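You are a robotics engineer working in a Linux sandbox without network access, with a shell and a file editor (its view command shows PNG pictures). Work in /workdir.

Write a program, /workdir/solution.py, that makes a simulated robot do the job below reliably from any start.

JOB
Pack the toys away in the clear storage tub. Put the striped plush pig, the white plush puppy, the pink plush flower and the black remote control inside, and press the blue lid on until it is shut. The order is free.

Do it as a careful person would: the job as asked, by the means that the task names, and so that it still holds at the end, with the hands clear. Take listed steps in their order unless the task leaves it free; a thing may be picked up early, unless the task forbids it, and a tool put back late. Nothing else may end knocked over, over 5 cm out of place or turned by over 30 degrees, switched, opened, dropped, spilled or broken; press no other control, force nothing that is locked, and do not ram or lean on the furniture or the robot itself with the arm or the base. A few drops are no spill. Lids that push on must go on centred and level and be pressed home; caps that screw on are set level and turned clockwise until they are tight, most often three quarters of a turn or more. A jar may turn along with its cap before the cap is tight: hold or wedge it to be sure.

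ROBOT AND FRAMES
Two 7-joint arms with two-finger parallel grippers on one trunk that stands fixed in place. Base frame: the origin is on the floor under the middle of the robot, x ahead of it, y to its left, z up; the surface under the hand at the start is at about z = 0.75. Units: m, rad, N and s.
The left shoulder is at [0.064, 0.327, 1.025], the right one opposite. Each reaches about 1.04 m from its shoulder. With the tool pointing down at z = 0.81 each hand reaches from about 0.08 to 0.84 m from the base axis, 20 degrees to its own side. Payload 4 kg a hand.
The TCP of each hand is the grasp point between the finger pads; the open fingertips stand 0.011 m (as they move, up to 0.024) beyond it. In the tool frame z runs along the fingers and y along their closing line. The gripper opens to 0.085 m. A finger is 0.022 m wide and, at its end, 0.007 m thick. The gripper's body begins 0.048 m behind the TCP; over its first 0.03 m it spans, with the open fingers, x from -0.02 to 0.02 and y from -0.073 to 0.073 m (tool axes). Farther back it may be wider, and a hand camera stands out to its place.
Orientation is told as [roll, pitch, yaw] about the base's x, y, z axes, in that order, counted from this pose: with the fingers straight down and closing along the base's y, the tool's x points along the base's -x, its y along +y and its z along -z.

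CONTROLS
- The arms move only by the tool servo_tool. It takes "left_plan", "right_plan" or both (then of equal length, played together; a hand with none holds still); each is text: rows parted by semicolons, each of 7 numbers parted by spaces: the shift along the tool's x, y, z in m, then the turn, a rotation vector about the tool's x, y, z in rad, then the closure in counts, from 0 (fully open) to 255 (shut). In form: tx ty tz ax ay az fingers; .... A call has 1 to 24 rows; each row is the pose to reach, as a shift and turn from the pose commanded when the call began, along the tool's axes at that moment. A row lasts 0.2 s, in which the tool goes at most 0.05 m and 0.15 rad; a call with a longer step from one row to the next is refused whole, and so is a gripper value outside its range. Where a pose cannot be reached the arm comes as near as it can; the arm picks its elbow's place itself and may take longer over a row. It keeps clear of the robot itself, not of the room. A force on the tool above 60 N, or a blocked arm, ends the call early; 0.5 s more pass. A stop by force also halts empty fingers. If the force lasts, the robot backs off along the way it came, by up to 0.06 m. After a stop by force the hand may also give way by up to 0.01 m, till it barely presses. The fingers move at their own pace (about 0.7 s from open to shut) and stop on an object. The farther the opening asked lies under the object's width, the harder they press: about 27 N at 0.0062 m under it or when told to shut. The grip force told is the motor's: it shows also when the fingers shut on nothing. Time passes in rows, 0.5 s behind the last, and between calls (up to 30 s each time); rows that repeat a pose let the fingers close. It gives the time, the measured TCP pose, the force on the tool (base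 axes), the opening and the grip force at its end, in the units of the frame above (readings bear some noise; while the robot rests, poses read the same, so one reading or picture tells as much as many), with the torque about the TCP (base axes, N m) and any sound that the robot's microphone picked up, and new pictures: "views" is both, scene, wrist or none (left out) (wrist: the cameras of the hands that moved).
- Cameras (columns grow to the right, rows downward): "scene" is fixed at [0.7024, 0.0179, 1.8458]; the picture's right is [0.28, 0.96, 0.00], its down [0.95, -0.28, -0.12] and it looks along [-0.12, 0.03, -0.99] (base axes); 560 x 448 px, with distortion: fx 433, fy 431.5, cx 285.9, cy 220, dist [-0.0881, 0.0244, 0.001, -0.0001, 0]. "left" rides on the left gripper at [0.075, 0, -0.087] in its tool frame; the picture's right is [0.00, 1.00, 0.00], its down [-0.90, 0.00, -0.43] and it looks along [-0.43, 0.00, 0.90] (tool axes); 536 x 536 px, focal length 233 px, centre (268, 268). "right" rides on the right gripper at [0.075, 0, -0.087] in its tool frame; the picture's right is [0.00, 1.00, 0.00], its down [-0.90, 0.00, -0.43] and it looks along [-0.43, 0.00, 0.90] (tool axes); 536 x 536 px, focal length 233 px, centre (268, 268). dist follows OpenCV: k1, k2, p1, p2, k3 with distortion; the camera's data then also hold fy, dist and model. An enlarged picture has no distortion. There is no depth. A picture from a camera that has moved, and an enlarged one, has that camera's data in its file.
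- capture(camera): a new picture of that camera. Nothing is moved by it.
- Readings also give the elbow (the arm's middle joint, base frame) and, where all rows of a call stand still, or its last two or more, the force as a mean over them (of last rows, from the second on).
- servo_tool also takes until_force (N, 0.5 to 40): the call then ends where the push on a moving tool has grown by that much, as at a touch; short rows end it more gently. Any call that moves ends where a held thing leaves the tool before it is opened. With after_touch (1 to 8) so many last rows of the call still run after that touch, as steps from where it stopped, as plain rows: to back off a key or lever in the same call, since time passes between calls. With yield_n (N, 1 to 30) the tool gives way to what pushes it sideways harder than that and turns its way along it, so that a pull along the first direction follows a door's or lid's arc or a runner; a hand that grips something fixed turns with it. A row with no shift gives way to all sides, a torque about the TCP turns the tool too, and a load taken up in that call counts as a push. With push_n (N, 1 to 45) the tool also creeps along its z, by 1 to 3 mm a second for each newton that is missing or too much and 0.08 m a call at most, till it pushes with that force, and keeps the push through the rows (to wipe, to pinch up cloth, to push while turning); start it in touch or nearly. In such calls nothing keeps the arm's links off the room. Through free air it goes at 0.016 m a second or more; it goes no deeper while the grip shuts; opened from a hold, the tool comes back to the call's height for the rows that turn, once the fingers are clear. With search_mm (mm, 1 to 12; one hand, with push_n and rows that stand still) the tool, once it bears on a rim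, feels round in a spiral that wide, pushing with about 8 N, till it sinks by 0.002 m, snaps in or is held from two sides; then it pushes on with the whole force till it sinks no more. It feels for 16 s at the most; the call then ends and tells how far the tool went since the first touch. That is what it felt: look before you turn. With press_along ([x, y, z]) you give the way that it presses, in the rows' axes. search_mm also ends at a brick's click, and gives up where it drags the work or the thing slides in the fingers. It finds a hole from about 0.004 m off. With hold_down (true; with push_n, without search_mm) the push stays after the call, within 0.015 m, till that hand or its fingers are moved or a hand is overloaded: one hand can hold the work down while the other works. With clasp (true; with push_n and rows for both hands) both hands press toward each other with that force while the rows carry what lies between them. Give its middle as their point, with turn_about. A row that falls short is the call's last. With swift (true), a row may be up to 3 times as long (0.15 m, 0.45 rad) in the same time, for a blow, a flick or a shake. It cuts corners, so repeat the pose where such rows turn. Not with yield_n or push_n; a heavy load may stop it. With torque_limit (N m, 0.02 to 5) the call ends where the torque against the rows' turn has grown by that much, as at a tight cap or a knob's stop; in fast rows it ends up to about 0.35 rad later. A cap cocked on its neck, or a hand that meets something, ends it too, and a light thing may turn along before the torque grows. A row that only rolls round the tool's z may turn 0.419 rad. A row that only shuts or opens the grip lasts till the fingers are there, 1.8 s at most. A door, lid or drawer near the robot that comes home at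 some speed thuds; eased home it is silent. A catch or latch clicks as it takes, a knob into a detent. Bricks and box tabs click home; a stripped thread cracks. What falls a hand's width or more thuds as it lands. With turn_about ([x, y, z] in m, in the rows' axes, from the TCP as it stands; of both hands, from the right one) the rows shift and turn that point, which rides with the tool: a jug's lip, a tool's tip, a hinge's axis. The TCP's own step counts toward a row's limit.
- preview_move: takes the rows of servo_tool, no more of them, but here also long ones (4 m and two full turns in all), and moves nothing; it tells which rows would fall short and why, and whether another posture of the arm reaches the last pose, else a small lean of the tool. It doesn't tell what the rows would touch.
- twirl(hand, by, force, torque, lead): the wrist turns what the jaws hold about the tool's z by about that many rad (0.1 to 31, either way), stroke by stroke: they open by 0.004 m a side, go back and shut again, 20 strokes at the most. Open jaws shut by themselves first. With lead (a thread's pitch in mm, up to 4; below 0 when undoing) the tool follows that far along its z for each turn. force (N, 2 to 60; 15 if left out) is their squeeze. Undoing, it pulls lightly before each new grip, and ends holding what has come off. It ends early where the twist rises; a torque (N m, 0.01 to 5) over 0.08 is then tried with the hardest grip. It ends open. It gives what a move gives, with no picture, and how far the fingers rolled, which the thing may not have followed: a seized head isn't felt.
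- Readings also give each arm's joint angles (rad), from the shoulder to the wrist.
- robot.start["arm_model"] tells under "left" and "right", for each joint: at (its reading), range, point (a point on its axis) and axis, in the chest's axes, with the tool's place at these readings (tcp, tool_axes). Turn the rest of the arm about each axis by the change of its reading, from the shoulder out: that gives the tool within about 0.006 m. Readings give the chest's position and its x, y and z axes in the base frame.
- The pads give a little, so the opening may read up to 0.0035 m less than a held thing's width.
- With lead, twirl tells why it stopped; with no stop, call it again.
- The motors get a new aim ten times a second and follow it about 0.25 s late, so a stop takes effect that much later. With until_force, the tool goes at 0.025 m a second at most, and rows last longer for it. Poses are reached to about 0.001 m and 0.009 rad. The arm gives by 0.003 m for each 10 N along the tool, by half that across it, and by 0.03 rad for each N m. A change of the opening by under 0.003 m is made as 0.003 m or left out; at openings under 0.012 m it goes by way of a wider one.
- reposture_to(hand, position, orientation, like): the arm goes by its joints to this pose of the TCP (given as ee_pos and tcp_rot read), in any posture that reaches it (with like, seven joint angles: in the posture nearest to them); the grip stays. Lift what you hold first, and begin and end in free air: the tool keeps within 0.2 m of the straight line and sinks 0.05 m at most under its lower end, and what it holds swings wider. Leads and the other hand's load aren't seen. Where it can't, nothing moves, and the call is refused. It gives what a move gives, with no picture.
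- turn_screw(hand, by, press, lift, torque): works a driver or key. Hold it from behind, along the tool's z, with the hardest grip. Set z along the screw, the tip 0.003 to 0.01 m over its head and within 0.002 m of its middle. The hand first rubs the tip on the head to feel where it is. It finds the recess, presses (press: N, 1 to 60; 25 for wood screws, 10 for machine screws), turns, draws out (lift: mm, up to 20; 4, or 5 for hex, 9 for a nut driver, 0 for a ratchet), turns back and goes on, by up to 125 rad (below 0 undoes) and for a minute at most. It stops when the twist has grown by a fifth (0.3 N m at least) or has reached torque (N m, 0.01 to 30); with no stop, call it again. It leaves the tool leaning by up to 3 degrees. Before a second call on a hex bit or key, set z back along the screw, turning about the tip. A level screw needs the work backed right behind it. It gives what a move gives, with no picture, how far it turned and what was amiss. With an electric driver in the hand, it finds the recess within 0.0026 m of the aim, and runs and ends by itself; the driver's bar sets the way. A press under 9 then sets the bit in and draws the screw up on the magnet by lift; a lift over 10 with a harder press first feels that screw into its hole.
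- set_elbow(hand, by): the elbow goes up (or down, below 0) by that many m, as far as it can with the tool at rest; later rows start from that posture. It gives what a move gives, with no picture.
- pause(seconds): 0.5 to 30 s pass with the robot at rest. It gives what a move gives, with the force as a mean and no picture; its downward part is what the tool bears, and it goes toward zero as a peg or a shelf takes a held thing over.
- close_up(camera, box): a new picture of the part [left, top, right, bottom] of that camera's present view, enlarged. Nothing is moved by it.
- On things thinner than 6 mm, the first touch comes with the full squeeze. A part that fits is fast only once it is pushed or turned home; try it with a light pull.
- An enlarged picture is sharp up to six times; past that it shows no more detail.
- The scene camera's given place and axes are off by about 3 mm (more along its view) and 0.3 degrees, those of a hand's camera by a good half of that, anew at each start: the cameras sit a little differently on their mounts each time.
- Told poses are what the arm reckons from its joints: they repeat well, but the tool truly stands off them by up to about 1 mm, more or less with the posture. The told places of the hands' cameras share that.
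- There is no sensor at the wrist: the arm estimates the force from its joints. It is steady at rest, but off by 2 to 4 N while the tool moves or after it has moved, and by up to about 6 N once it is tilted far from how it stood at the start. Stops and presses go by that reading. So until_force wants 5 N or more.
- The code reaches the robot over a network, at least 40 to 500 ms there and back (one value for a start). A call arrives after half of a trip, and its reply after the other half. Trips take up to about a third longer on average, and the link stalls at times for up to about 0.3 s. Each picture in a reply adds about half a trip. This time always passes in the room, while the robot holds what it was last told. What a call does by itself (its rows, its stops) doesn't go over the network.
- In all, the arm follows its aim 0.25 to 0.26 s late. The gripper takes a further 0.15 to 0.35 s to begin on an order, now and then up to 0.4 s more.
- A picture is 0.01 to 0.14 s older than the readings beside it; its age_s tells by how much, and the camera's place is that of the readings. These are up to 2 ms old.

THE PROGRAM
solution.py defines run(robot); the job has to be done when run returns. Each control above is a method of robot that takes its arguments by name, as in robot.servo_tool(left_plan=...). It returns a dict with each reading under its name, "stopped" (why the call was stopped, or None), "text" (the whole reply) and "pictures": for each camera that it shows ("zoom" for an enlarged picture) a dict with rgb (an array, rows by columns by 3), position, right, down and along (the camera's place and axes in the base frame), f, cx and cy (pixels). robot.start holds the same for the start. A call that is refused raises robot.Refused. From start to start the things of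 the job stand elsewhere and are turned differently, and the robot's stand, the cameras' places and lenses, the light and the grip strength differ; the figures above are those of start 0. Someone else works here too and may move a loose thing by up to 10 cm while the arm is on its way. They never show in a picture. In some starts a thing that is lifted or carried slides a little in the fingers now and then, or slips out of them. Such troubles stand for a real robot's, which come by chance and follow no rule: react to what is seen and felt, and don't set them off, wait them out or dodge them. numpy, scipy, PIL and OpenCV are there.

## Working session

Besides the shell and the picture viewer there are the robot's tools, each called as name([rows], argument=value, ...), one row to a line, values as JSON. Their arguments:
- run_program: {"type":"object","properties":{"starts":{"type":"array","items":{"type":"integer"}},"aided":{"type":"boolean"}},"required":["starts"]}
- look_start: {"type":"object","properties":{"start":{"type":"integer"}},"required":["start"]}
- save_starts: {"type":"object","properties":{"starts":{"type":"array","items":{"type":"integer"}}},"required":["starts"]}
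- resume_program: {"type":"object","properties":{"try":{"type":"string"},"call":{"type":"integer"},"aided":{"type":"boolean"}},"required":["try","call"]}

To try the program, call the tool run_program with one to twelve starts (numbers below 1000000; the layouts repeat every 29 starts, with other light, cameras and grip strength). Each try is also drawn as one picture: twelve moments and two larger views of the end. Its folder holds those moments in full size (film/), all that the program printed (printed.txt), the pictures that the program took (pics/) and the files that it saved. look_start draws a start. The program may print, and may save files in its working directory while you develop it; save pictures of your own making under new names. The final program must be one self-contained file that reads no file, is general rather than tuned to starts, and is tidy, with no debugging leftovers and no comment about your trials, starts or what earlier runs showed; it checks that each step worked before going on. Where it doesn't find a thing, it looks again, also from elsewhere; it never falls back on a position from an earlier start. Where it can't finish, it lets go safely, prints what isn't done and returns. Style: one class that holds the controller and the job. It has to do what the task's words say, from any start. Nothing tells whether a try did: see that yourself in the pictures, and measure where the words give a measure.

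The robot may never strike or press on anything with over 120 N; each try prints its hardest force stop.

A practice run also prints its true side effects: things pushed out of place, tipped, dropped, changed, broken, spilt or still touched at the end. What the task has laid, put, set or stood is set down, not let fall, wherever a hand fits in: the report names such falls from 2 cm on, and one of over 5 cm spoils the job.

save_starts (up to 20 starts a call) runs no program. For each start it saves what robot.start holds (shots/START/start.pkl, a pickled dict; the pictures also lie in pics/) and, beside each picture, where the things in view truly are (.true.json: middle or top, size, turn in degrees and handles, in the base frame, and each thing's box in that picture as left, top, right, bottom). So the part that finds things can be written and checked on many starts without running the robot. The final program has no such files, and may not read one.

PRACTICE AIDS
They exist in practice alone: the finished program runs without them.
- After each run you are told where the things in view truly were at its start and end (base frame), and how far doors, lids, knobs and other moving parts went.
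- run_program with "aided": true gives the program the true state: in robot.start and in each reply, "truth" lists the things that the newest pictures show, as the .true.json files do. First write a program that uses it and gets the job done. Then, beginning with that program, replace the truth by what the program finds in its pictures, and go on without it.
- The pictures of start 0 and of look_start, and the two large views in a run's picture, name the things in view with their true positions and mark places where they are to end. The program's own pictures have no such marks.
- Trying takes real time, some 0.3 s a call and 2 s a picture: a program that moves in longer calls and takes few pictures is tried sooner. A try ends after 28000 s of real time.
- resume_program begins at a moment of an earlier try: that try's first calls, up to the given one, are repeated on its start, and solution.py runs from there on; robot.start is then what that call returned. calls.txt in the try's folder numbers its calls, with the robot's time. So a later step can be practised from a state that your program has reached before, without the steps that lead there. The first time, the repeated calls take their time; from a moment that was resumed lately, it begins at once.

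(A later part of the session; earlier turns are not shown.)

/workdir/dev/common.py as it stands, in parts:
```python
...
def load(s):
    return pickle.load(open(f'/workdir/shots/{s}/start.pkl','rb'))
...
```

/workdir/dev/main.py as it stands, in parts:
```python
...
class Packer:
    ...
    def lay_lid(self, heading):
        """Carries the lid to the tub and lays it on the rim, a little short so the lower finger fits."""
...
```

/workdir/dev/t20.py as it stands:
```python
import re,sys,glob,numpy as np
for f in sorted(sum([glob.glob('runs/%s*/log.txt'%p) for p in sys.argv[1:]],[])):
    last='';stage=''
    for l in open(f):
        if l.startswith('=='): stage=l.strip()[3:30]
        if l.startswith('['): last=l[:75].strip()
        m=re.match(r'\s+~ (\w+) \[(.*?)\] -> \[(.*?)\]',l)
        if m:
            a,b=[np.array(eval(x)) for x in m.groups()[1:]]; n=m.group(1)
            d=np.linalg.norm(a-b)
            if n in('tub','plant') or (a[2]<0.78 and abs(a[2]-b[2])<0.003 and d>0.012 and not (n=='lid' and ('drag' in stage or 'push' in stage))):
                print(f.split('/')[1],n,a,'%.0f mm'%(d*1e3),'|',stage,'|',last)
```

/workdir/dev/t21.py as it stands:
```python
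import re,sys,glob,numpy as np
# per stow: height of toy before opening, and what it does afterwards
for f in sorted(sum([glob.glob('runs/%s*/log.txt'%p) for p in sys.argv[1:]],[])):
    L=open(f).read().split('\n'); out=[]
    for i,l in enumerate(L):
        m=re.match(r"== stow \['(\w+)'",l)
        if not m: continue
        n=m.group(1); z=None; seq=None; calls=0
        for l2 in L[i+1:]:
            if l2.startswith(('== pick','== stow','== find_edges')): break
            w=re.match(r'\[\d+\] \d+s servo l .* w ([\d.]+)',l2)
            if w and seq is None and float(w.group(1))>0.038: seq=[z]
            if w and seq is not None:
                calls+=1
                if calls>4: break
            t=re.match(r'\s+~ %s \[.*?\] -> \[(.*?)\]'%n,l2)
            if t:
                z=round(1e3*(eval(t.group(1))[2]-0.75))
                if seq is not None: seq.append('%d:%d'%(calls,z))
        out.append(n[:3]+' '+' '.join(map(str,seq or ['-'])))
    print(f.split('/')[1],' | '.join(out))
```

run_program(starts=[5,16,29,30,31,33,35,38], aided=true)

```text
start 5: the program ran to its end; ended at 277 s after 137 calls; force stops 0; side effects: none; picture: runs/048_start5/film.png
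truly, at the start (base frame, m): remote control middle [0.269, 0.191, 0.761], turned -3.0 degrees; storage tub top [0.539, 0.351, 0.753], turned -150.0 degrees; striped plush pig middle [0.4, -0.104, 0.776]; storage tub middle [0.539, 0.351, 0.802], turned -150.0 degrees; plush puppy middle [0.74, 0.081, 0.768]; plush flower middle [0.592, -0.049, 0.768]; drive stick middle [0.313, 0.193, 0.787], turned to -0.0 degrees (shut 0.0, open 25.0); light button middle [0.232, 0.174, 0.764], slid to -0.0 (shut 0.0, open 0.003); artificial plant middle [0.583, 0.084, 0.781], turned -129.0 degrees
truly, at the end (base frame, m): remote control middle [0.562, 0.308, 0.764], turned 24.0 degrees; striped plush pig middle [0.55, 0.282, 0.802]; storage tub middle [0.539, 0.351, 0.802], turned -149.0 degrees; plush puppy middle [0.544, 0.349, 0.796]; plush flower middle [0.498, 0.364, 0.77]; tub lid middle [0.539, 0.351, 0.854], turned -148.0 degrees; artificial plant middle [0.583, 0.084, 0.781], turned -129.0 degrees; front wheels middle [0.85, 0.496, 0.781], turned to 6.0 degrees (shut 0.0, open 360.0); battery cover middle [0.85, 0.544, 0.794], turned -90.0 degrees; radio car middle [0.85, 0.548, 0.773], turned -90.0 degrees; rear wheels middle [0.85, 0.6, 0.788], turned to 0.0 degrees (shut 0.0, open 360.0)
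truly, parts that move: drive stick turns from 0 (shut) to 25 (open) degrees: -0 at the start, -0.2 to 1.9 on the way, 1.5 at the end; light button slides from 0 (shut) to 3 (open) mm: -0 at the start, -0 to -0 on the way, -0 at the end; front wheels turns from 0 (shut) to 360 (open) degrees: 6 at the start, 6 to 6 on the way, 6 at the end; rear wheels turns from 0 (shut) to 360 (open) degrees: 0 at the start, 0 to 0 on the way, 0 at the end; clear pencil case lid turns from 0 (shut) to 115 (open) degrees: -0 at the start, -0 to -0 on the way, -0 at the end; blue pencil case lid turns from 0 (shut) to 115 (open) degrees: -0 at the start, -0 to -0 on the way, -0 at the end; pink box lid turns from 0 (shut) to 115 (open) degrees: -0 at the start, -0 to -0 on the way, -0 at the end
picks 4 surveys 2 stowlooks 5 drags 1 pushes 1 presses 1 takes 1 stick 0 refused 0 lost 0 short 0 | The toys are in the tub and the lid is shut.

start 16: the program ran to its end; ended at 324 s after 137 calls; force stops 0; side effects: none; picture: runs/048_start16/film.png
truly, at the start (base frame, m): remote control middle [0.505, 0.324, 0.761], turned 5.0 degrees; storage tub top [0.702, 0.309, 0.753], turned -172.0 degrees; striped plush pig middle [0.45, -0.154, 0.776]; storage tub middle [0.702, 0.309, 0.802], turned -172.0 degrees; plush puppy middle [0.79, 0.031, 0.768]; plush flower middle [0.642, -0.099, 0.768]; light button middle [0.471, 0.303, 0.764], slid to -0.0 (shut 0.0, open 0.003); drive stick middle [0.549, 0.331, 0.787], turned to -0.0 degrees (shut 0.0, open 25.0)
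truly, at the end (base frame, m): remote control middle [0.707, 0.263, 0.764], turned 3.0 degrees; striped plush pig middle [0.686, 0.257, 0.802]; storage tub middle [0.703, 0.309, 0.802], turned -171.0 degrees; plush puppy middle [0.719, 0.322, 0.799]; plush flower middle [0.689, 0.335, 0.77]; tub lid middle [0.702, 0.31, 0.854], turned -171.0 degrees; drive stick middle [0.75, 0.27, 0.79], turned to -0.0 degrees (shut 0.0, open 25.0); front wheels middle [0.9, 0.446, 0.781], turned to 6.0 degrees (shut 0.0, open 360.0); battery cover middle [0.9, 0.494, 0.794], turned -90.0 degrees; radio car middle [0.9, 0.498, 0.773], turned -90.0 degrees; artificial plant middle [0.633, 0.034, 0.781], turned -129.0 degrees; rear wheels middle [0.9, 0.549, 0.788], turned to 0.0 degrees (shut 0.0, open 360.0)
truly, parts that move: light button slides from 0 (shut) to 3 (open) mm: -0 at the start, -0 to -0 on the way, -0 at the end; drive stick turns from 0 (shut) to 25 (open) degrees: -0 at the start, -0.1 to -0 on the way, -0 at the end; front wheels turns from 0 (shut) to 360 (open) degrees: 6 at the start, 6 to 6 on the way, 6 at the end; rear wheels turns from 0 (shut) to 360 (open) degrees: 0 at the start, 0 to 0 on the way, 0 at the end; clear pencil case lid turns from 0 (shut) to 115 (open) degrees: -0 at the start, -0 to -0 on the way, -0 at the end; blue pencil case lid turns from 0 (shut) to 115 (open) degrees: -0 at the start, -0 to -0 on the way, -0 at the end; car power switch slides from 0 (shut) to 6 (open) mm: 0 at the start, 0 to 0 on the way, 0 at the end; pink box lid turns from 0 (shut) to 115 (open) degrees: -0 at the start, -0 to -0 on the way, -0 at the end
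picks 4 surveys 2 stowlooks 5 drags 1 pushes 1 presses 1 takes 1 stick 0 refused 0 lost 0 short 0 | The toys are in the tub and the lid is shut.

start 29: the program ran to its end; ended at 274 s after 137 calls; force stops 0; side effects: none; picture: runs/048_start29/film.png
truly, at the start (base frame, m): remote control middle [0.563, 0.327, 0.761], turned -70.0 degrees; storage tub top [0.82, 0.31, 0.753], turned -90.0 degrees; striped plush pig middle [0.5, -0.104, 0.776]; storage tub middle [0.82, 0.31, 0.802], turned -90.0 degrees; plush puppy middle [0.84, 0.081, 0.768]; plush flower middle [0.692, -0.049, 0.768]; drive stick middle [0.582, 0.287, 0.787], turned to -0.0 degrees (shut 0.0, open 25.0)
truly, at the end (base frame, m): remote control middle [0.817, 0.265, 0.764], turned -5.0 degrees; striped plush pig middle [0.793, 0.263, 0.802]; storage tub middle [0.821, 0.31, 0.802], turned -90.0 degrees; plush puppy middle [0.836, 0.323, 0.8]; plush flower middle [0.815, 0.339, 0.77]; tub lid middle [0.82, 0.313, 0.854], turned -178.0 degrees; drive stick middle [0.862, 0.265, 0.79], turned to -0.0 degrees (shut 0.0, open 25.0); front wheels middle [0.95, 0.496, 0.781], turned to 6.0 degrees (shut 0.0, open 360.0); cover screw middle [0.95, 0.517, 0.79], turned -90.0 degrees; battery cover middle [0.95, 0.544, 0.794], turned -90.0 degrees; artificial plant middle [0.683, 0.084, 0.781], turned -129.0 degrees; radio car middle [0.95, 0.548, 0.773], turned -90.0 degrees; rear wheels middle [0.95, 0.599, 0.788], turned to 0.0 degrees (shut 0.0, open 360.0); car power switch middle [0.953, 0.615, 0.798], slid to 0.0 (shut 0.0, open 0.006)
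truly, parts that move: drive stick turns from 0 (shut) to 25 (open) degrees: -0 at the start, -0 to 0.1 on the way, -0 at the end; light button slides from 0 (shut) to 3 (open) mm: -0 at the start, -0 to -0 on the way, -0 at the end; front wheels turns from 0 (shut) to 360 (open) degrees: 6 at the start, 6 to 6 on the way, 6 at the end; rear wheels turns from 0 (shut) to 360 (open) degrees: 0 at the start, 0 to 0 on the way, 0 at the end; clear pencil case lid turns from 0 (shut) to 115 (open) degrees: -0 at the start, -0 to -0 on the way, -0 at the end; blue pencil case lid turns from 0 (shut) to 115 (open) degrees: -0 at the start, -0 to -0 on the way, -0 at the end; car power switch slides from 0 (shut) to 6 (open) mm: 0 at the start, 0 to 0 on the way, 0 at the end; pink box lid turns from 0 (shut) to 115 (open) degrees: -0 at the start, -0 to -0 on the way, -0 at the end
picks 4 surveys 2 stowlooks 5 drags 1 pushes 1 presses 1 takes 1 stick 0 refused 0 lost 0 short 0 | The toys are in the tub and the lid is shut.

start 30: the program ran to its end; ended at 330 s after 153 calls; force stops 0; side effects: none; picture: runs/048_start30/film.png
truly, at the start (base frame, m): remote control middle [0.48, 0.247, 0.761], turned 73.0 degrees; storage tub top [0.728, 0.341, 0.753], turned 175.0 degrees; striped plush pig middle [0.45, -0.104, 0.776]; storage tub middle [0.728, 0.341, 0.802], turned 175.0 degrees; plush puppy middle [0.79, 0.081, 0.768]; plush flower middle [0.642, -0.049, 0.768]; drive stick middle [0.489, 0.29, 0.787], turned to -0.0 degrees (shut 0.0, open 25.0); artificial plant middle [0.633, 0.084, 0.781], turned -129.0 degrees
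truly, at the end (base frame, m): remote control middle [0.722, 0.299, 0.764], turned -9.0 degrees; striped plush pig middle [0.702, 0.294, 0.802]; storage tub middle [0.73, 0.341, 0.802], turned 176.0 degrees; plush puppy middle [0.747, 0.357, 0.801]; plush flower middle [0.729, 0.368, 0.77]; tub lid middle [0.73, 0.341, 0.856], turned -92.0 degrees; drive stick middle [0.766, 0.296, 0.79], turned to 0.0 degrees (shut 0.0, open 25.0); front wheels middle [0.9, 0.496, 0.781], turned to 6.0 degrees (shut 0.0, open 360.0); cover screw middle [0.9, 0.517, 0.79], turned -90.0 degrees; battery cover middle [0.9, 0.544, 0.794], turned -90.0 degrees; radio car middle [0.9, 0.548, 0.773], turned -90.0 degrees; artificial plant middle [0.633, 0.084, 0.781], turned -129.0 degrees; rear wheels middle [0.9, 0.599, 0.788], turned to 0.0 degrees (shut 0.0, open 360.0)
truly, parts that move: drive stick turns from 0 (shut) to 25 (open) degrees: -0 at the start, -0.4 to 0.1 on the way, 0 at the end; light button slides from 0 (shut) to 3 (open) mm: -0 at the start, -0 to -0 on the way, -0 at the end; front wheels turns from 0 (shut) to 360 (open) degrees: 6 at the start, 6 to 6 on the way, 6 at the end; rear wheels turns from 0 (shut) to 360 (open) degrees: 0 at the start, 0 to 0 on the way, 0 at the end; clear pencil case lid turns from 0 (shut) to 115 (open) degrees: -0 at the start, -0 to -0 on the way, -0 at the end; blue pencil case lid turns from 0 (shut) to 115 (open) degrees: -0 at the start, -0 to -0 on the way, -0 at the end; car power switch slides from 0 (shut) to 6 (open) mm: 0 at the start, 0 to 0 on the way, 0 at the end; pink box lid turns from 0 (shut) to 115 (open) degrees: -0 at the start, -0 to -0 on the way, -0 at the end
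picks 5 surveys 3 stowlooks 6 drags 1 pushes 1 presses 1 takes 1 stick 0 refused 0 lost 1 short 0 | The toys are in the tub and the lid is shut.

start 31: the program ran to its end; ended at 296 s after 137 calls; force stops 0; side effects: none; picture: runs/048_start31/film.png
truly, at the start (base frame, m): remote control middle [0.396, 0.365, 0.761], turned -2.0 degrees; storage tub top [0.612, 0.297, 0.753], turned 93.0 degrees; striped plush pig middle [0.45, -0.104, 0.776]; storage tub middle [0.612, 0.297, 0.802], turned 93.0 degrees; plush puppy middle [0.79, 0.081, 0.768]; plush flower middle [0.642, -0.049, 0.768]; drive stick middle [0.44, 0.367, 0.787], turned to -0.0 degrees (shut 0.0, open 25.0); artificial plant middle [0.633, 0.084, 0.781], turned -129.0 degrees
truly, at the end (base frame, m): remote control middle [0.612, 0.248, 0.764], turned 0.0 degrees; striped plush pig middle [0.588, 0.246, 0.802]; storage tub middle [0.612, 0.297, 0.802], turned 93.0 degrees; plush puppy middle [0.631, 0.307, 0.8]; plush flower middle [0.608, 0.323, 0.77]; tub lid middle [0.612, 0.296, 0.854], turned -88.0 degrees; drive stick middle [0.656, 0.252, 0.79], turned to -0.0 degrees (shut 0.0, open 25.0); artificial plant middle [0.633, 0.084, 0.781], turned -129.0 degrees; front wheels middle [0.9, 0.496, 0.781], turned to 6.0 degrees (shut 0.0, open 360.0); battery cover middle [0.9, 0.544, 0.794], turned -90.0 degrees; radio car middle [0.9, 0.548, 0.773], turned -90.0 degrees
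truly, parts that move: drive stick turns from 0 (shut) to 25 (open) degrees: -0 at the start, -0.1 to 0.1 on the way, -0 at the end; light button slides from 0 (shut) to 3 (open) mm: -0 at the start, -0 to -0 on the way, -0 at the end; front wheels turns from 0 (shut) to 360 (open) degrees: 6 at the start, 6 to 6 on the way, 6 at the end; rear wheels turns from 0 (shut) to 360 (open) degrees: 0 at the start, 0 to 0 on the way, 0 at the end; clear pencil case lid turns from 0 (shut) to 115 (open) degrees: -0 at the start, -0 to -0 on the way, -0 at the end; blue pencil case lid turns from 0 (shut) to 115 (open) degrees: -0 at the start, -0 to -0 on the way, -0 at the end; pink box lid turns from 0 (shut) to 115 (open) degrees: -0 at the start, -0 to -0 on the way, -0 at the end
picks 4 surveys 2 stowlooks 5 drags 1 pushes 1 presses 1 takes 1 stick 0 refused 0 lost 0 short 0 | The toys are in the tub and the lid is shut.

start 33: the program ran to its end; ended at 311 s after 147 calls; force stops 0; side effects: none; picture: runs/048_start33/film.png
truly, at the start (base frame, m): remote control middle [0.353, 0.207, 0.761], turned -168.0 degrees; storage tub top [0.595, 0.482, 0.753], turned -65.0 degrees; striped plush pig middle [0.45, -0.104, 0.776]; storage tub middle [0.595, 0.482, 0.802], turned -65.0 degrees; plush puppy middle [0.79, 0.081, 0.768]; plush flower middle [0.642, -0.049, 0.768]; drive stick middle [0.311, 0.194, 0.787], turned to -0.0 degrees (shut 0.0, open 25.0); artificial plant middle [0.633, 0.084, 0.781], turned -129.0 degrees
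truly, at the end (base frame, m): remote control middle [0.615, 0.435, 0.764], turned -160.0 degrees; striped plush pig middle [0.643, 0.472, 0.8]; storage tub middle [0.596, 0.482, 0.802], turned -65.0 degrees; plush puppy middle [0.605, 0.503, 0.813]; plush flower middle [0.584, 0.501, 0.77]; tub lid middle [0.596, 0.482, 0.854], turned -155.0 degrees; drive stick middle [0.575, 0.416, 0.79], turned to -0.0 degrees (shut 0.0, open 25.0); front wheels middle [0.9, 0.496, 0.781], turned to 6.0 degrees (shut 0.0, open 360.0); battery cover middle [0.9, 0.544, 0.794], turned -90.0 degrees; radio car middle [0.9, 0.548, 0.773], turned -90.0 degrees; rear wheels middle [0.9, 0.599, 0.788], turned to 0.0 degrees (shut 0.0, open 360.0); test button middle [0.65, 0.82, 0.77], slid to -0.0 (shut 0.0, open 0.003); battery tester middle [0.69, 0.82, 0.765], turned -90.0 degrees; tester spring middle [0.676, 0.845, 0.775], slid to -0.0 (shut 0.0, open 0.003)
truly, parts that move: drive stick turns from 0 (shut) to 25 (open) degrees: -0 at the start, -0 to -0 on the way, -0 at the end; light button slides from 0 (shut) to 3 (open) mm: -0 at the start, -0 to -0 on the way, -0 at the end; front wheels turns from 0 (shut) to 360 (open) degrees: 6 at the start, 6 to 6 on the way, 6 at the end; rear wheels turns from 0 (shut) to 360 (open) degrees: 0 at the start, 0 to 0 on the way, 0 at the end; test button slides from 0 (shut) to 3 (open) mm: -0 at the start, -0 to -0 on the way, -0 at the end; tester spring slides from 0 (shut) to 3 (open) mm: -0 at the start, -0 to -0 on the way, -0 at the end; clear pencil case lid turns from 0 (shut) to 115 (open) degrees: -0 at the start, -0 to -0 on the way, -0 at the end; blue pencil case lid turns from 0 (shut) to 115 (open) degrees: -0 at the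 start, -0 to -0 on the way, -0 at the end
picks 5 surveys 2 stowlooks 5 drags 1 pushes 1 presses 1 takes 1 stick 0 refused 0 lost 0 short 0 | The toys are in the tub and the lid is shut.

start 35: the program ran to its end; ended at 285 s after 140 calls; force stops 0; side effects: none; picture: runs/048_start35/film.png
truly, at the start (base frame, m): remote control middle [0.316, 0.191, 0.761], turned 4.0 degrees; storage tub top [0.617, 0.409, 0.753], turned 2.0 degrees; striped plush pig middle [0.45, -0.104, 0.776]; storage tub middle [0.617, 0.409, 0.802], turned 2.0 degrees; plush puppy middle [0.79, 0.081, 0.768]; plush flower middle [0.642, -0.049, 0.768]; drive stick middle [0.36, 0.198, 0.787], turned to -0.0 degrees (shut 0.0, open 25.0); light button middle [0.281, 0.17, 0.764], slid to -0.0 (shut 0.0, open 0.003); artificial plant middle [0.633, 0.084, 0.781], turned -129.0 degrees
truly, at the end (base frame, m): remote control middle [0.619, 0.357, 0.764], turned -2.0 degrees; striped plush pig middle [0.596, 0.357, 0.802]; storage tub middle [0.619, 0.408, 0.802], turned 2.0 degrees; plush puppy middle [0.637, 0.42, 0.8]; plush flower middle [0.614, 0.431, 0.77]; tub lid middle [0.618, 0.408, 0.854], turned -89.0 degrees; drive stick middle [0.663, 0.36, 0.79], turned to -0.0 degrees (shut 0.0, open 25.0); front wheels middle [0.9, 0.496, 0.781], turned to 6.0 degrees (shut 0.0, open 360.0); battery cover middle [0.9, 0.544, 0.794], turned -90.0 degrees; radio car middle [0.9, 0.548, 0.773], turned -90.0 degrees; rear wheels middle [0.9, 0.599, 0.788], turned to 0.0 degrees (shut 0.0, open 360.0); artificial plant middle [0.633, 0.084, 0.781], turned -129.0 degrees
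truly, parts that move: drive stick turns from 0 (shut) to 25 (open) degrees: -0 at the start, -0.1 to 0.1 on the way, -0 at the end; light button slides from 0 (shut) to 3 (open) mm: -0 at the start, -0 to -0 on the way, -0 at the end; front wheels turns from 0 (shut) to 360 (open) degrees: 6 at the start, 6 to 6 on the way, 6 at the end; rear wheels turns from 0 (shut) to 360 (open) degrees: 0 at the start, 0 to 0 on the way, 0 at the end; test button slides from 0 (shut) to 3 (open) mm: -0 at the start, -0 to -0 on the way, -0 at the end; clear pencil case lid turns from 0 (shut) to 115 (open) degrees: -0 at the start, -0 to -0 on the way, -0 at the end; blue pencil case lid turns from 0 (shut) to 115 (open) degrees: -0 at the start, -0 to -0 on the way, -0 at the end; pink box lid turns from 0 (shut) to 115 (open) degrees: -0 at the start, -0 to -0 on the way, -0 at the end
picks 4 surveys 2 stowlooks 5 drags 1 pushes 1 presses 1 takes 1 stick 0 refused 0 lost 0 short 0 | The toys are in the tub and the lid is shut.

start 38: the program ran to its end; ended at 334 s after 149 calls; force stops 0; side effects: none; picture: runs/048_start38/film.png
truly, at the start (base frame, m): remote control middle [0.324, 0.026, 0.761], turned 112.0 degrees; storage tub top [0.756, 0.496, 0.753], turned 5.0 degrees; striped plush pig middle [0.5, -0.054, 0.776]; storage tub middle [0.756, 0.496, 0.802], turned 5.0 degrees; plush puppy middle [0.84, 0.131, 0.768]; plush flower middle [0.692, 0.001, 0.768]; light button middle [0.355, -0.001, 0.764], slid to -0.0 (shut 0.0, open 0.003); drive stick middle [0.304, 0.065, 0.787], turned to -0.0 degrees (shut 0.0, open 25.0); artificial plant middle [0.683, 0.134, 0.781], turned -129.0 degrees
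truly, at the end (base frame, m): remote control middle [0.746, 0.447, 0.764], turned 174.0 degrees; striped plush pig middle [0.814, 0.456, 0.798]; storage tub middle [0.764, 0.494, 0.802], turned 5.0 degrees; plush puppy middle [0.784, 0.514, 0.804]; plush flower middle [0.758, 0.516, 0.77]; tub lid middle [0.764, 0.494, 0.856], turned -87.0 degrees; drive stick middle [0.702, 0.448, 0.79], turned to -0.0 degrees (shut 0.0, open 25.0); front wheels middle [0.95, 0.546, 0.781], turned to 6.0 degrees (shut 0.0, open 360.0); battery cover middle [0.95, 0.594, 0.794], turned -90.0 degrees; radio car middle [0.95, 0.598, 0.773], turned -90.0 degrees; rear wheels middle [0.95, 0.649, 0.788], turned to 0.0 degrees (shut 0.0, open 360.0); test button middle [0.7, 0.87, 0.77], slid to -0.0 (shut 0.0, open 0.003); battery tester middle [0.74, 0.87, 0.765], turned -90.0 degrees; artificial plant middle [0.683, 0.134, 0.781], turned -129.0 degrees
truly, parts that move: light button slides from 0 (shut) to 3 (open) mm: -0 at the start, -0 to -0 on the way, -0 at the end; drive stick turns from 0 (shut) to 25 (open) degrees: -0 at the start, -0.4 to 0.3 on the way, -0 at the end; front wheels turns from 0 (shut) to 360 (open) degrees: 6 at the start, 6 to 6 on the way, 6 at the end; rear wheels turns from 0 (shut) to 360 (open) degrees: 0 at the start, 0 to 0 on the way, 0 at the end; car power switch slides from 0 (shut) to 6 (open) mm: 0 at the start, 0 to 0 on the way, 0 at the end; clear pencil case lid turns from 0 (shut) to 115 (open) degrees: -0 at the start, -0 to -0 on the way, -0 at the end; blue pencil case lid turns from 0 (shut) to 115 (open) degrees: -0 at the start, -0 to -0 on the way, -0 at the end; test button slides from 0 (shut) to 3 (open) mm: -0 at the start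, -0 to -0 on the way, -0 at the end
picks 5 surveys 4 stowlooks 5 drags 1 pushes 1 presses 1 takes 1 stick 0 refused 0 lost 2 short 0 | The toys are in the tub and the lid is shut.
```

```bash
cd /workdir; for s in 30 38 31; do echo "--- $s"; awk '/== slide_lid/{f=1} f' runs/048_start$s/log.txt | grep -v "cand\|trace\|close_up" | cut -c1-150; done
```

```text
--- 30
== slide_lid []
[134] 286s servo r [0.5487, 0.3059, 0.8542] w 0.0 F [-1.2, 2.2, -4.6] [1.0 1.5 -0.7 1.1 -0.6 -1.6 2.4] e1.06 
[135] 289s servo r [0.5807, 0.3155, 0.855] w 0.0 F [-3.1, 0.9, -5.6] [1.0 1.5 -0.6 1.0 -0.6 -1.5 2.5] e1.05 
    ~ lid [0.701, 0.335, 0.859] -> [0.723, 0.34, 0.857] yaw -92.0 tilt 1 top None
    watch lid [0.7234 0.3433 1.5417] err mm [0.4 3.3] 0.3 deg z 0.857 tilt 1 tub [0.7291 0.3436 1.4926]
[137] 291s servo r [0.5862, 0.3163, 0.8546] w 0.0 F [-1.6, 1.8, -3.6] [1.0 1.5 -0.6 1.0 -0.6 -1.5 2.5] e1.05 
    ~ lid [0.723, 0.34, 0.857] -> [0.728, 0.341, 0.856] yaw -92.0 tilt 0 top None
[138] 292s servo r [0.5564, 0.3108, 0.8555] w 0.0 F [-2.2, 2.3, -5.5] [1.0 1.5 -0.7 1.0 -0.6 -1.6 2.4] e1.06 
== press_lid []
[139] 293s servo r [0.5566, 0.3101, 0.9689] w 0.0 F [-2.8, 3.1, -5.2] [0.9 1.3 -0.7 1.2 -0.7 -1.6 2.6] e1.14 
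[140] 304s repos r [0.1998, -0.6495, 1.1003] w 0.0 F [-1.0, 3.8, -2.7] [-1.1 0.1 0.0 1.6 -0.0 1.5 -0.0] e1.44 
    watch lid [0.7282 0.3441 1.5363] err mm [0.2 3.1] 0.0 deg z 0.856 tilt 0 tub [0.7291 0.3436 1.4926]
[142] 309s repos l [0.5708, 0.3414, 0.9901] w 0.0 F [-1.8, -0.3, -1.9] [-0.0 0.3 -0.0 1.9 0.0 0.6 0.0] e1.43 
[143] 310s servo l [0.7277, 0.3435, 0.9122] w 0.0851 F [0.0, 0.1, -2.5]  
[144] 312s servo l [0.7262, 0.3438, 0.8867] w 0.0851 F [-0.4, 0.4, -0.9]  
[145] 315s servo l [0.7265, 0.344, 0.8732] w 0.0851 F [1.7, -0.7, 1.2]  ['stopped in row 8 (left hand): TOUCH']
[146] 316s servo l [0.7266, 0.344, 0.8731] w 0.0851 F [1.9, -0.7, 2.0]  
[147] 317s servo l [0.7276, 0.3434, 0.8729] w 0.0851 F [1.0, -1.0, 2.1]  
[148] 322s servo l [0.7272, 0.3438, 0.8729] w 0.0851 F [0.2, 1.3, 1.9]  ['heard: snap']
[149] 324s servo l [0.7272, 0.3437, 0.8727] w 0.0858 F [-4.7, 1.2, 15.3]  
    bear 15 lid [0.73, 0.341, 0.856] -92.0 tub [0.729, 0.341, 0.802] 176.0
[150] 326s servo l [0.7275, 0.3436, 0.8727] w 0.0858 F [-7.2, 1.1, 21.6]  
    bear 22 lid [0.73, 0.341, 0.856] -92.0 tub [0.73, 0.341, 0.802] 176.0
[151] 327s servo l [0.728, 0.3436, 0.8726] w 0.0858 F [-9.0, 1.7, 27.3]  
    bear 28 lid [0.73, 0.341, 0.856] -92.0 tub [0.73, 0.341, 0.802] 176.0
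[152] 328s servo l [0.7281, 0.3431, 0.9105] w 0.0851 F [0.9, 1.1, -0.9]  
[153] 330s servo l [0.7235, 0.3437, 0.97] w 0.0851 F [-0.4, -0.4, -1.1]  
The toys are in the tub and the lid is shut.
--- 38
== slide_lid []
[130] 288s servo r [0.6553, 0.3323, 0.851] w 0.0 F [-3.3, -2.1, -1.6] [0.5 1.4 -0.5 1.2 0.5 -0.9 1.8] e1.09 
[131] 291s servo r [0.6698, 0.3615, 0.8545] w 0.0 F [-3.3, -3.8, -0.6] [0.6 1.5 -0.5 1.0 0.5 -0.8 1.7] e1.07 
    ~ lid [0.743, 0.473, 0.859] -> [0.753, 0.489, 0.858] yaw -88.0 tilt 2 top None
    watch lid [0.7537 0.4896 0.0487] err mm [0.7 0.6] 0.8 deg z 0.858 tilt 2 tub [0.7584 0.4976 0.1013]
[133] 293s servo r [0.6747, 0.3687, 0.8533] w 0.0 F [-3.8, -2.3, -1.8] [0.6 1.5 -0.5 1.0 0.5 -0.8 1.7] e1.06 
    ~ puppy [0.774, 0.52, 0.806] -> [0.776, 0.516, 0.805] yaw None tilt None top 0.831
    ~ lid [0.753, 0.489, 0.858] -> [0.758, 0.496, 0.856] yaw -88.0 tilt 0 top None
[134] 295s servo r [0.659, 0.3433, 0.8533] w 0.0 F [-4.1, -1.6, -1.2] [0.5 1.4 -0.5 1.1 0.5 -0.8 1.8] e1.08 
    ~ pig [0.806, 0.462, 0.799] -> [0.806, 0.458, 0.799] yaw None tilt None top 0.834
== press_lid []
[135] 297s servo r [0.6588, 0.3429, 0.97] w 0.0 F [-3.3, -3.1, -1.6] [0.5 1.2 -0.5 1.2 0.4 -0.7 1.8] e1.17 
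[136] 308s repos r [0.2006, -0.6502, 1.0994] w 0.0 F [0.8, 0.6, -0.1] [-1.1 0.1 0.1 1.6 -0.0 1.5 -0.0] e1.44 
    watch lid [0.7576 0.4957 0.0308] err mm [ 0.6 -0.3] -0.2 deg z 0.856 tilt 0 tub [0.7584 0.4976 0.1013]
[138] 312s repos l [0.6043, 0.4601, 0.9897] w 0.0 F [-1.6, -0.9, 0.0] [-0.3 0.4 -0.0 1.7 0.0 0.6 0.0] e1.42 
[139] 314s servo l [0.7564, 0.4954, 0.912] w 0.0851 F [0.6, -3.5, -0.9]  
[140] 316s servo l [0.7566, 0.4956, 0.8881] w 0.0851 F [-0.5, -2.7, 0.5]  
[141] 318s servo l [0.7569, 0.4961, 0.873] w 0.0851 F [0.8, -0.5, 1.2]  ['stopped in row 9 (left hand): TOUCH']
[142] 319s servo l [0.7569, 0.4961, 0.873] w 0.0851 F [1.0, -0.5, 1.8]  
[143] 320s servo l [0.7573, 0.4973, 0.8729] w 0.0851 F [-0.3, -2.4, 1.1]  ['heard: snap']
[144] 326s servo l [0.757, 0.4978, 0.8728] w 0.0851 F [-1.6, -0.5, 1.7]  
    ~ remote [0.74, 0.451, 0.764] -> [0.746, 0.447, 0.764] yaw 174.0 tilt 0 top None
    ~ pig [0.806, 0.458, 0.799] -> [0.814, 0.456, 0.798] yaw None tilt None top 0.835
    ~ tub [0.756, 0.496, 0.802] -> [0.764, 0.494, 0.802] yaw 6.0 tilt 0 top None
    ~ puppy [0.776, 0.516, 0.805] -> [0.783, 0.514, 0.804] yaw None tilt None top 0.83
    ~ flower [0.753, 0.519, 0.771] -> [0.758, 0.516, 0.77] yaw None tilt None top 0.788
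    ~ lid [0.758, 0.496, 0.856] -> [0.763, 0.494, 0.856] yaw -87.0 tilt 0 top None
[145] 328s servo l [0.757, 0.4978, 0.8727] w 0.0855 F [-4.9, -2.3, 14.6]  
    bear 15 lid [0.763, 0.494, 0.856] -87.0 tub [0.764, 0.494, 0.802] 6.0
[146] 330s servo l [0.7571, 0.4978, 0.8726] w 0.0855 F [-7.6, -2.9, 21.3]  
    bear 22 lid [0.763, 0.494, 0.856] -87.0 tub [0.764, 0.494, 0.802] 6.0
[147] 331s servo l [0.7581, 0.4981, 0.8727] w 0.0855 F [-9.7, -3.5, 28.4]  
    bear 28 lid [0.765, 0.495, 0.856] -87.0 tub [0.765, 0.494, 0.802] 5.0
[148] 332s servo l [0.7578, 0.4984, 0.9055] w 0.0851 F [0.0, -2.0, -2.5]  
[149] 334s servo l [0.7525, 0.497, 0.9721] w 0.0851 F [-0.1, -3.5, -2.2]  
The toys are in the tub and the lid is shut.
--- 31
== slide_lid []
[121] 260s servo r [0.5359, 0.1207, 0.854] w 0.0 F [0.2, 0.2, -4.8] [0.1 1.3 -0.5 1.9 0.8 -1.2 1.9] e1.14 
[122] 262s servo r [0.5474, 0.1526, 0.8539] w 0.0 F [-0.7, -2.2, -4.4] [0.1 1.3 -0.5 1.8 0.8 -1.2 1.9] e1.12 
    ~ lid [0.599, 0.271, 0.859] -> [0.608, 0.289, 0.857] yaw -88.0 tilt 2 top None
    watch lid [0.6087 0.2898 0.0457] err mm [0.7 0.8] 0.6 deg z 0.857 tilt 2 tub [0.6122 0.2965 0.0615]
[124] 264s servo r [0.5499, 0.1597, 0.8541] w 0.0 F [-0.3, -1.9, -3.5] [0.1 1.3 -0.5 1.8 0.8 -1.2 1.9] e1.12 
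    ~ lid [0.608, 0.289, 0.857] -> [0.612, 0.296, 0.854] yaw -88.0 tilt 0 top None
[125] 265s servo r [0.538, 0.1321, 0.8545] w 0.0 F [0.6, 0.8, -3.1] [0.1 1.3 -0.5 1.9 0.8 -1.2 2.0] e1.13 
== press_lid []
[126] 268s servo r [0.5387, 0.1317, 0.9692] w 0.0 F [0.3, -1.9, -4.7] [0.0 1.1 -0.6 2.0 0.7 -1.1 1.9] e1.23 
[127] 276s repos r [0.1996, -0.6495, 1.0993] w 0.0 F [0.7, -0.1, -0.8] [-1.2 0.1 -0.0 1.6 -0.0 1.5 -0.0] e1.44 
    watch lid [0.612  0.2951 0.0373] err mm [ 0.  -0.9] 0.1 deg z 0.854 tilt 0 tub [0.6122 0.2965 0.0615]
[129] 281s repos l [0.4547, 0.3062, 0.9894] w 0.0 F [0.1, 3.4, 2.8] [-0.2 0.0 -0.2 2.2 -0.0 0.5 0.0] e1.45 
[130] 283s servo l [0.6106, 0.2965, 0.9134] w 0.0852 F [-0.2, 0.7, 1.4]  
[131] 285s servo l [0.6117, 0.2947, 0.8865] w 0.0852 F [-0.1, 3.0, 1.4]  
[132] 287s servo l [0.6122, 0.2948, 0.8713] w 0.0852 F [-0.7, 2.5, 3.8]  ['heard: snap', 'stopped in row 8 (left hand): TOUCH']
[133] 289s servo l [0.6123, 0.2947, 0.8711] w 0.0856 F [-4.7, 3.1, 16.0]  
    bear 15 lid [0.612, 0.296, 0.854] -88.0 tub [0.612, 0.297, 0.802] 93.0
[134] 291s servo l [0.6125, 0.2946, 0.8711] w 0.0856 F [-5.3, 4.0, 21.9]  
    bear 22 lid [0.612, 0.296, 0.854] -88.0 tub [0.612, 0.297, 0.802] 93.0
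[135] 292s servo l [0.6127, 0.2945, 0.871] w 0.0856 F [-6.3, 3.3, 27.6]  
    bear 28 lid [0.612, 0.296, 0.854] -88.0 tub [0.613, 0.297, 0.802] 93.0
[136] 294s servo l [0.6122, 0.2941, 0.9135] w 0.0852 F [-0.8, 1.5, 2.4]  
[137] 296s servo l [0.6079, 0.295, 0.97] w 0.0852 F [-0.8, -1.3, 0.8]  
The toys are in the tub and the lid is shut.
```

```bash
cd /workdir; python3 dev/t20.py 048; python3 dev/t21.py 048; for s in 30 33 38; do echo "--- $s"; grep -n "^==\|left the\|~ remote\|cand remote\|change" runs/048_start$s/log.txt | cut -c1-150 | awk '/approach ..flower/{exit} {print}'; done
```

```text
048_start33 remote [0.353 0.207 0.761] 78 mm | pick ['remote', True] | [9] 29s servo l [0.3519, 0.202, 0.7904] w 0.066 F [-0.7, -0.1, 3.9]  ['stop
048_start38 remote [0.324 0.026 0.761] 48 mm | pick ['remote', True] | [11] 36s servo l [0.3145, 0.0535, 0.9231] w 0.0 F [-0.9, -0.6, -0.5]  ['sto
048_start38 tub [0.756 0.496 0.802] 8 mm | press_lid [] | [144] 326s servo l [0.757, 0.4978, 0.8728] w 0.0851 F [-1.6, -0.5, 1.7]
048_start5 flower [0.516 0.372 0.771] 20 mm | release [0.061] | [73] 149s servo l [0.4877, 0.3437, 0.8846] w 0.0612 F [-0.9, 3.0, -2.1]
048_start16 rem 17 | flo 39 1:21 | pig 55 1:52 | pup 58 1:51 2:49
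048_start29 rem 17 | flo 38 1:21 | pig 56 1:52 2:52 | pup 58 1:52 2:50
048_start30 rem 12 | rem 17 | flo 35 1:21 | pig 56 1:52 | pup 56 1:52
048_start31 rem 17 | flo 37 1:21 | pig 55 1:52 2:52 | pup 57 1:52 2:50
048_start33 rem 17 | flo 38 1:21 | pig 55 1:52 2:51 | pup 67 1:62
048_start35 rem 18 1:14 | flo 38 1:21 | pig 55 1:52 | pup 57 1:51
048_start38 rem None | rem 14 | flo 36 1:21 | pig 55 1:52 | pup 61 1:56
048_start5 rem 19 1:14 | flo 40 1:21 | pig 55 1:52 2:52 | pup 59 1:52 2:47
--- 30
1:== survey []
14:    cand remote 0.33[0.482 0.242 1.222] 0.29[0.481 0.245 1.222] err mm [ 1.5 -4.8] -3.0 deg
15:== approach ['remote']
20:    cand remote 0.44[0.48  0.25  1.222] 0.29[0.478 0.243 1.222] err mm [-0.5  3.2] -3.0 deg
23:== pick ['remote', True]
26:    cand remote 0.40[0.481 0.247 1.396] 0.12[0.47  0.216 4.363] err mm [1.4 0.2] 7.0 deg
30:    ~ remote [0.48, 0.247, 0.761] -> [0.464, 0.208, 0.973] yaw 71.0 tilt 0 top None
31:== stow ['remote', np.float64(0.7789)]
32:== find ['left', 'tub']
33:[12] 38s repos l [0.4859, 0.2279, 0.9819] w 0.0 F [-0.1, 0.9, -1.3] [0.5 0.3 0.1 1.7 0.3 1.1 -1.5] e1.42 ['heard: thud', 'stopped (left hand): the 
34:    ~ remote [0.464, 0.208, 0.973] -> [0.48, 0.22, 0.762] yaw 50.0 tilt 0 top None
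41:== approach ['remote']
43:== survey []
55:    cand remote 0.39[0.482 0.216 0.873] 0.10[0.837 0.046 1.396] err mm [ 1.6 -4.1] 0.0 deg
56:    change [0.4816 0.2159] 0.31
57:    change [0.459 0.19 ] 0.20
58:    change [ 0.189 -0.068] 0.06
59:    cand remote 0.39[0.482 0.216 0.873] 0.10[0.837 0.046 1.396] err mm [ 1.6 -4.1] 0.0 deg
60:    change [0.4816 0.2159] 0.31
61:    change [0.459 0.19 ] 0.20
62:    change [ 0.189 -0.068] 0.06
66:    cand remote 0.49[0.48  0.222 0.873] 0.30[0.477 0.218 0.873] err mm [-0.4  1.9] 0.0 deg
67:    change [0.4796 0.2219] 0.33
68:    change [0.4772 0.2177] 0.29
69:    change [0.4276 0.1779] 0.09
70:    change [0.4656 0.2719] 0.12
71:    change [0.4596 0.1579] 0.22
72:    change [0.5196 0.2699] 0.30
73:    change [0.4836 0.2939] 0.22
74:    change [0.4836 0.1639] 0.12
75:    change [0.5336 0.2259] 0.17
76:    change [0.5056 0.2999] 0.20
77:    change [0.5456 0.2459] 0.08
80:== pick ['remote', np.True_]
83:    cand remote 0.40[0.481 0.223 0.873] 0.15[0.493 0.221 0.524] err mm [0.6 3.1] 0.0 deg
84:    change [0.4806 0.2231] 0.34
85:    change [0.4929 0.2214] 0.43
86:    change [0.4256 0.1819] 0.08
87:    change [0.4616 0.1619] 0.24
88:    change [0.4596 0.2239] 0.09
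89:    change [0.4656 0.2419] 0.16
90:    change [0.5046 0.2057] 0.25
91:    change [0.5236 0.2439] 0.33
92:    change [0.4816 0.2939] 0.19
93:    change [0.5356 0.2319] 0.19
94:    change [0.5456 0.2559] 0.07
95:    change [0.5116 0.2959] 0.21
99:    ~ remote [0.48, 0.22, 0.762] -> [0.453, 0.19, 0.973] yaw 50.0 tilt 0 top None
100:== stow ['remote', np.float64(0.7789)]
101:== find ['left', 'tub']
103:    ~ remote [0.453, 0.19, 0.973] -> [0.567, 0.336, 0.97] yaw 0.0 tilt 11 top None
108:    ~ remote [0.567, 0.336, 0.97] -> [0.714, 0.31, 0.94] yaw -5.0 tilt 11 top None
110:    ~ remote [0.714, 0.31, 0.94] -> [0.72, 0.303, 0.88] yaw -4.0 tilt 11 top None
114:    ~ remote [0.72, 0.303, 0.88] -> [0.722, 0.304, 0.767] yaw -4.0 tilt 11 top None
115:== release [0.042]
--- 33
1:== survey []
14:    cand remote 0.32[0.352 0.205 3.316] 0.10[0.387 0.214 0.175] err mm [-1.5 -2.4] -2.0 deg
15:== approach ['remote']
20:    cand remote 0.34[0.354 0.204 3.316] 0.31[0.355 0.208 3.316] err mm [ 0.9 -3.3] -2.0 deg
22:== pick ['remote', True]
25:    cand remote 0.34[0.353 0.206 3.316] 0.30[0.357 0.204 3.491] err mm [-0.1 -1.1] -2.0 deg
27:    ~ remote [0.353, 0.207, 0.761] -> [0.308, 0.143, 0.761] yaw -157.0 tilt 0 top None
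28:== approach ['remote']
34:    cand remote 0.36[0.308 0.141 3.491] 0.09[0.348 0.134 4.538] err mm [ 0.4 -2. ] -3.0 deg
39:    cand remote 0.37[0.31  0.138 3.491] 0.25[0.314 0.143 3.491] err mm [ 1.7 -4.8] -3.0 deg
41:== pick ['remote', np.True_]
44:    cand remote 0.35[0.309 0.14  3.491] 0.35[0.306 0.138 3.491] err mm [ 1.  -2.6] -3.0 deg
47:    ~ remote [0.308, 0.143, 0.761] -> [0.309, 0.139, 0.762] yaw -161.0 tilt 0 top None
49:    ~ remote [0.309, 0.139, 0.762] -> [0.271, 0.126, 0.972] yaw -161.0 tilt 0 top None
50:== stow ['remote', np.float64(0.779)]
51:== find ['left', 'tub']
53:    ~ remote [0.271, 0.126, 0.972] -> [0.446, 0.441, 0.973] yaw -165.0 tilt 11 top None
58:    ~ remote [0.446, 0.441, 0.973] -> [0.604, 0.446, 0.941] yaw -157.0 tilt 11 top None
60:    ~ remote [0.604, 0.446, 0.941] -> [0.613, 0.444, 0.884] yaw -156.0 tilt 11 top None
64:    ~ remote [0.613, 0.444, 0.884] -> [0.614, 0.444, 0.767] yaw -156.0 tilt 11 top None
65:== release [0.042]
--- 38
1:== survey []
14:    cand remote 0.38[0.327 0.03  1.92 ] 0.24[0.33  0.023 1.92 ] err mm [3.3 4.1] -2.0 deg
15:== approach ['remote']
20:    cand remote 0.39[0.324 0.027 1.92 ] 0.28[0.325 0.023 1.92 ] err mm [-0.1  0.7] -2.0 deg
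22:== pick ['remote', True]
25:    cand remote 0.25[0.329 0.027 2.094] 0.23[0.33  0.028 2.094] err mm [4.9 0.8] 8.0 deg
28:[11] 36s servo l [0.3145, 0.0535, 0.9231] w 0.0 F [-0.9, -0.6, -0.5]  ['stopped in row 5 (left hand): the held thing left the tool; the commanded p
29:    ~ remote [0.324, 0.026, 0.761] -> [0.342, -0.018, 0.761] yaw 130.0 tilt 0 top None
30:== stow ['remote', np.float64(0.7785)]
31:== approach ['remote']
33:== survey []
46:    cand remote 0.33[ 0.347 -0.013  2.269] 0.09[ 1.017 -0.458  4.887] err mm [4.9 5.3] 0.0 deg
47:    change [ 0.3469 -0.0127] 0.20
48:    cand remote 0.33[ 0.347 -0.013  2.269] 0.09[ 1.017 -0.458  4.887] err mm [4.9 5.3] 0.0 deg
49:    change [ 0.3469 -0.0127] 0.20
53:    cand remote 0.39[ 0.339 -0.019  2.269] 0.27[ 0.341 -0.023  2.443] err mm [-2.8 -1.1] 0.0 deg
54:    change [ 0.3392 -0.0191] 0.16
55:    change [ 0.341  -0.0227] 0.14
56:    change [ 0.3383 -0.014 ] 0.16
57:    change [ 0.3749 -0.0567] 0.30
58:    change [0.3892 0.008 ] 0.06
59:    change [ 0.3029 -0.0087] 0.06
60:    change [0.3529 0.0153] 0.34
61:    change [0.3309 0.0173] 0.41
62:    change [ 0.3459 -0.0627] 0.09
63:    change [0.3769 0.0173] 0.06
64:    change [ 0.4169 -0.0567] 0.05
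65:    change [0.3009 0.0573] 0.23
67:== pick ['remote', np.True_]
70:    cand remote 0.34[ 0.34  -0.019  2.269] 0.29[ 0.341 -0.022  2.443] err mm [-1.5 -0.9] 0.0 deg
71:    change [ 0.3405 -0.0189] 0.15
72:    change [ 0.3412 -0.0223] 0.16
73:    change [0.3172 0.0049] 0.18
74:    change [ 0.3652 -0.0551] 0.25
75:    change [0.2792 0.0529] 0.06
76:    change [0.3889 0.0065] 0.06
77:    change [ 0.4132 -0.0551] 0.09
81:    ~ remote [0.342, -0.018, 0.761] -> [0.314, 0.013, 0.974] yaw 129.0 tilt 0 top None
82:== stow ['remote', np.float64(0.7783)]
83:== find ['left', 'tub']
85:    ~ remote [0.314, 0.013, 0.974] -> [0.61, 0.465, 0.974] yaw -168.0 tilt 11 top None
89:[25] 70s servo l [0.7531, 0.4634, 0.9594] w 0.0 F [-0.4, -1.1, -1.5]  ['heard: thud', 'stopped in row 4 (left hand): the held thing left the tool; 
90:    ~ remote [0.61, 0.465, 0.974] -> [0.741, 0.461, 0.764] yaw -177.0 tilt 0 top None
93:== approach ['remote']
95:== survey []
108:    cand remote 0.24[0.745 0.466 3.142] 0.24[0.743 0.463 3.142] err mm [4.5 5. ] -3.0 deg
109:    cand remote 0.24[0.745 0.466 3.142] 0.24[0.743 0.463 3.142] err mm [4.5 5. ] -3.0 deg
```

```bash
cd /workdir; cat > dev/t22.py <<'EOF'
import re,sys,glob,json,numpy as np
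# lid against tub through lay, slide and press, from the truth logged with each picture
for f in sorted(sum([glob.glob('runs/%s*/log.txt'%p) for p in sys.argv[1:]],[])):
    T=json.load(open(f.replace('log.txt','truthlog.json'))); L=open(f).read()
    m=re.search(r'== lay_lid.*?\n\[(\d+)\]',L)
    if not m: continue
    out=[]; tub=None
    for e in T:
        d={t['name']:t for t in e['truth'] or [] if 'centre' in t}
        tub=d.get('storage tub',tub)
        if e['n']>int(m.group(1)) and 'tub lid' in d and tub:
            l=d['tub lid']; o=np.round(1e3*np.subtract(l['centre'],tub['centre'])).astype(int)
            out.append('%d,%d,%d/%d'%(o[0],o[1],o[2]-52,(l['yaw']-tub['yaw']+45)%90-45))
    b=re.findall(r'bear \d+ lid (\[.*?\]) (\S+) tub (\[.*?\]) (\S+)',L)
    if b:
        o=np.round(1e3*np.subtract(eval(b[-1][0]),eval(b[-1][2]))).astype(int); out.append('END %d,%d,%d/%d'%(o[0],o[1],o[2]-52,(float(b[-1][1])-float(b[-1][3])+45)%90-45))
    print(f.split('/')[1],' '.join(out[2:]))
EOF
python3 dev/t22.py 040 041 048
```

```text
040_start10 -4,-29,5/1 -2,-6,3/-3
040_start11 -20,-22,5/1 -3,-6,3/0
040_start12 -8,-28,5/-1 -1,-10,3/-1
040_start13 -27,-12,5/0 -5,-4,3/-1
040_start3 -16,-25,5/1 1,-4,0/0
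040_start7 -27,-8,5/1 -1,2,0/-3
040_start8 -27,-11,5/0 -9,-1,3/1
041_start14 -10,-26,5/0 -4,-8,4/-3
041_start15 -10,-28,5/0 -4,-5,3/2
041_start16 -31,-3,5/1 -8,3,4/2
041_start17 -15,-26,5/-1 -5,-9,3/-2
041_start18 -26,-13,5/1 -6,-5,3/-1
041_start19 -17,-24,5/0 -9,-7,3/1
041_start29 -31,-1,5/0 -9,2,3/2
041_start5 
048_start16 -28,-4,10/2 -7,0,3/1 END -1,1,0/0
048_start29 -29,-3,9/1 -7,2,3/2 END -1,2,0/2
048_start30 -28,-4,10/2 -5,-1,3/3 END 0,0,2/2
048_start31 -12,-26,10/1 -4,-8,3/-1 END -1,-1,0/-1
048_start33 -25,-12,10/0 -5,-2,3/0 END 0,0,0/0
048_start35 -9,-27,9/-1 -4,-7,3/-1 END -1,0,0/-1
048_start38 -14,-25,9/0 -4,-9,4/-4 END 0,1,2/-2
048_start5 -25,-16,10/0 -5,-4,3/2 END 0,-1,0/1
```

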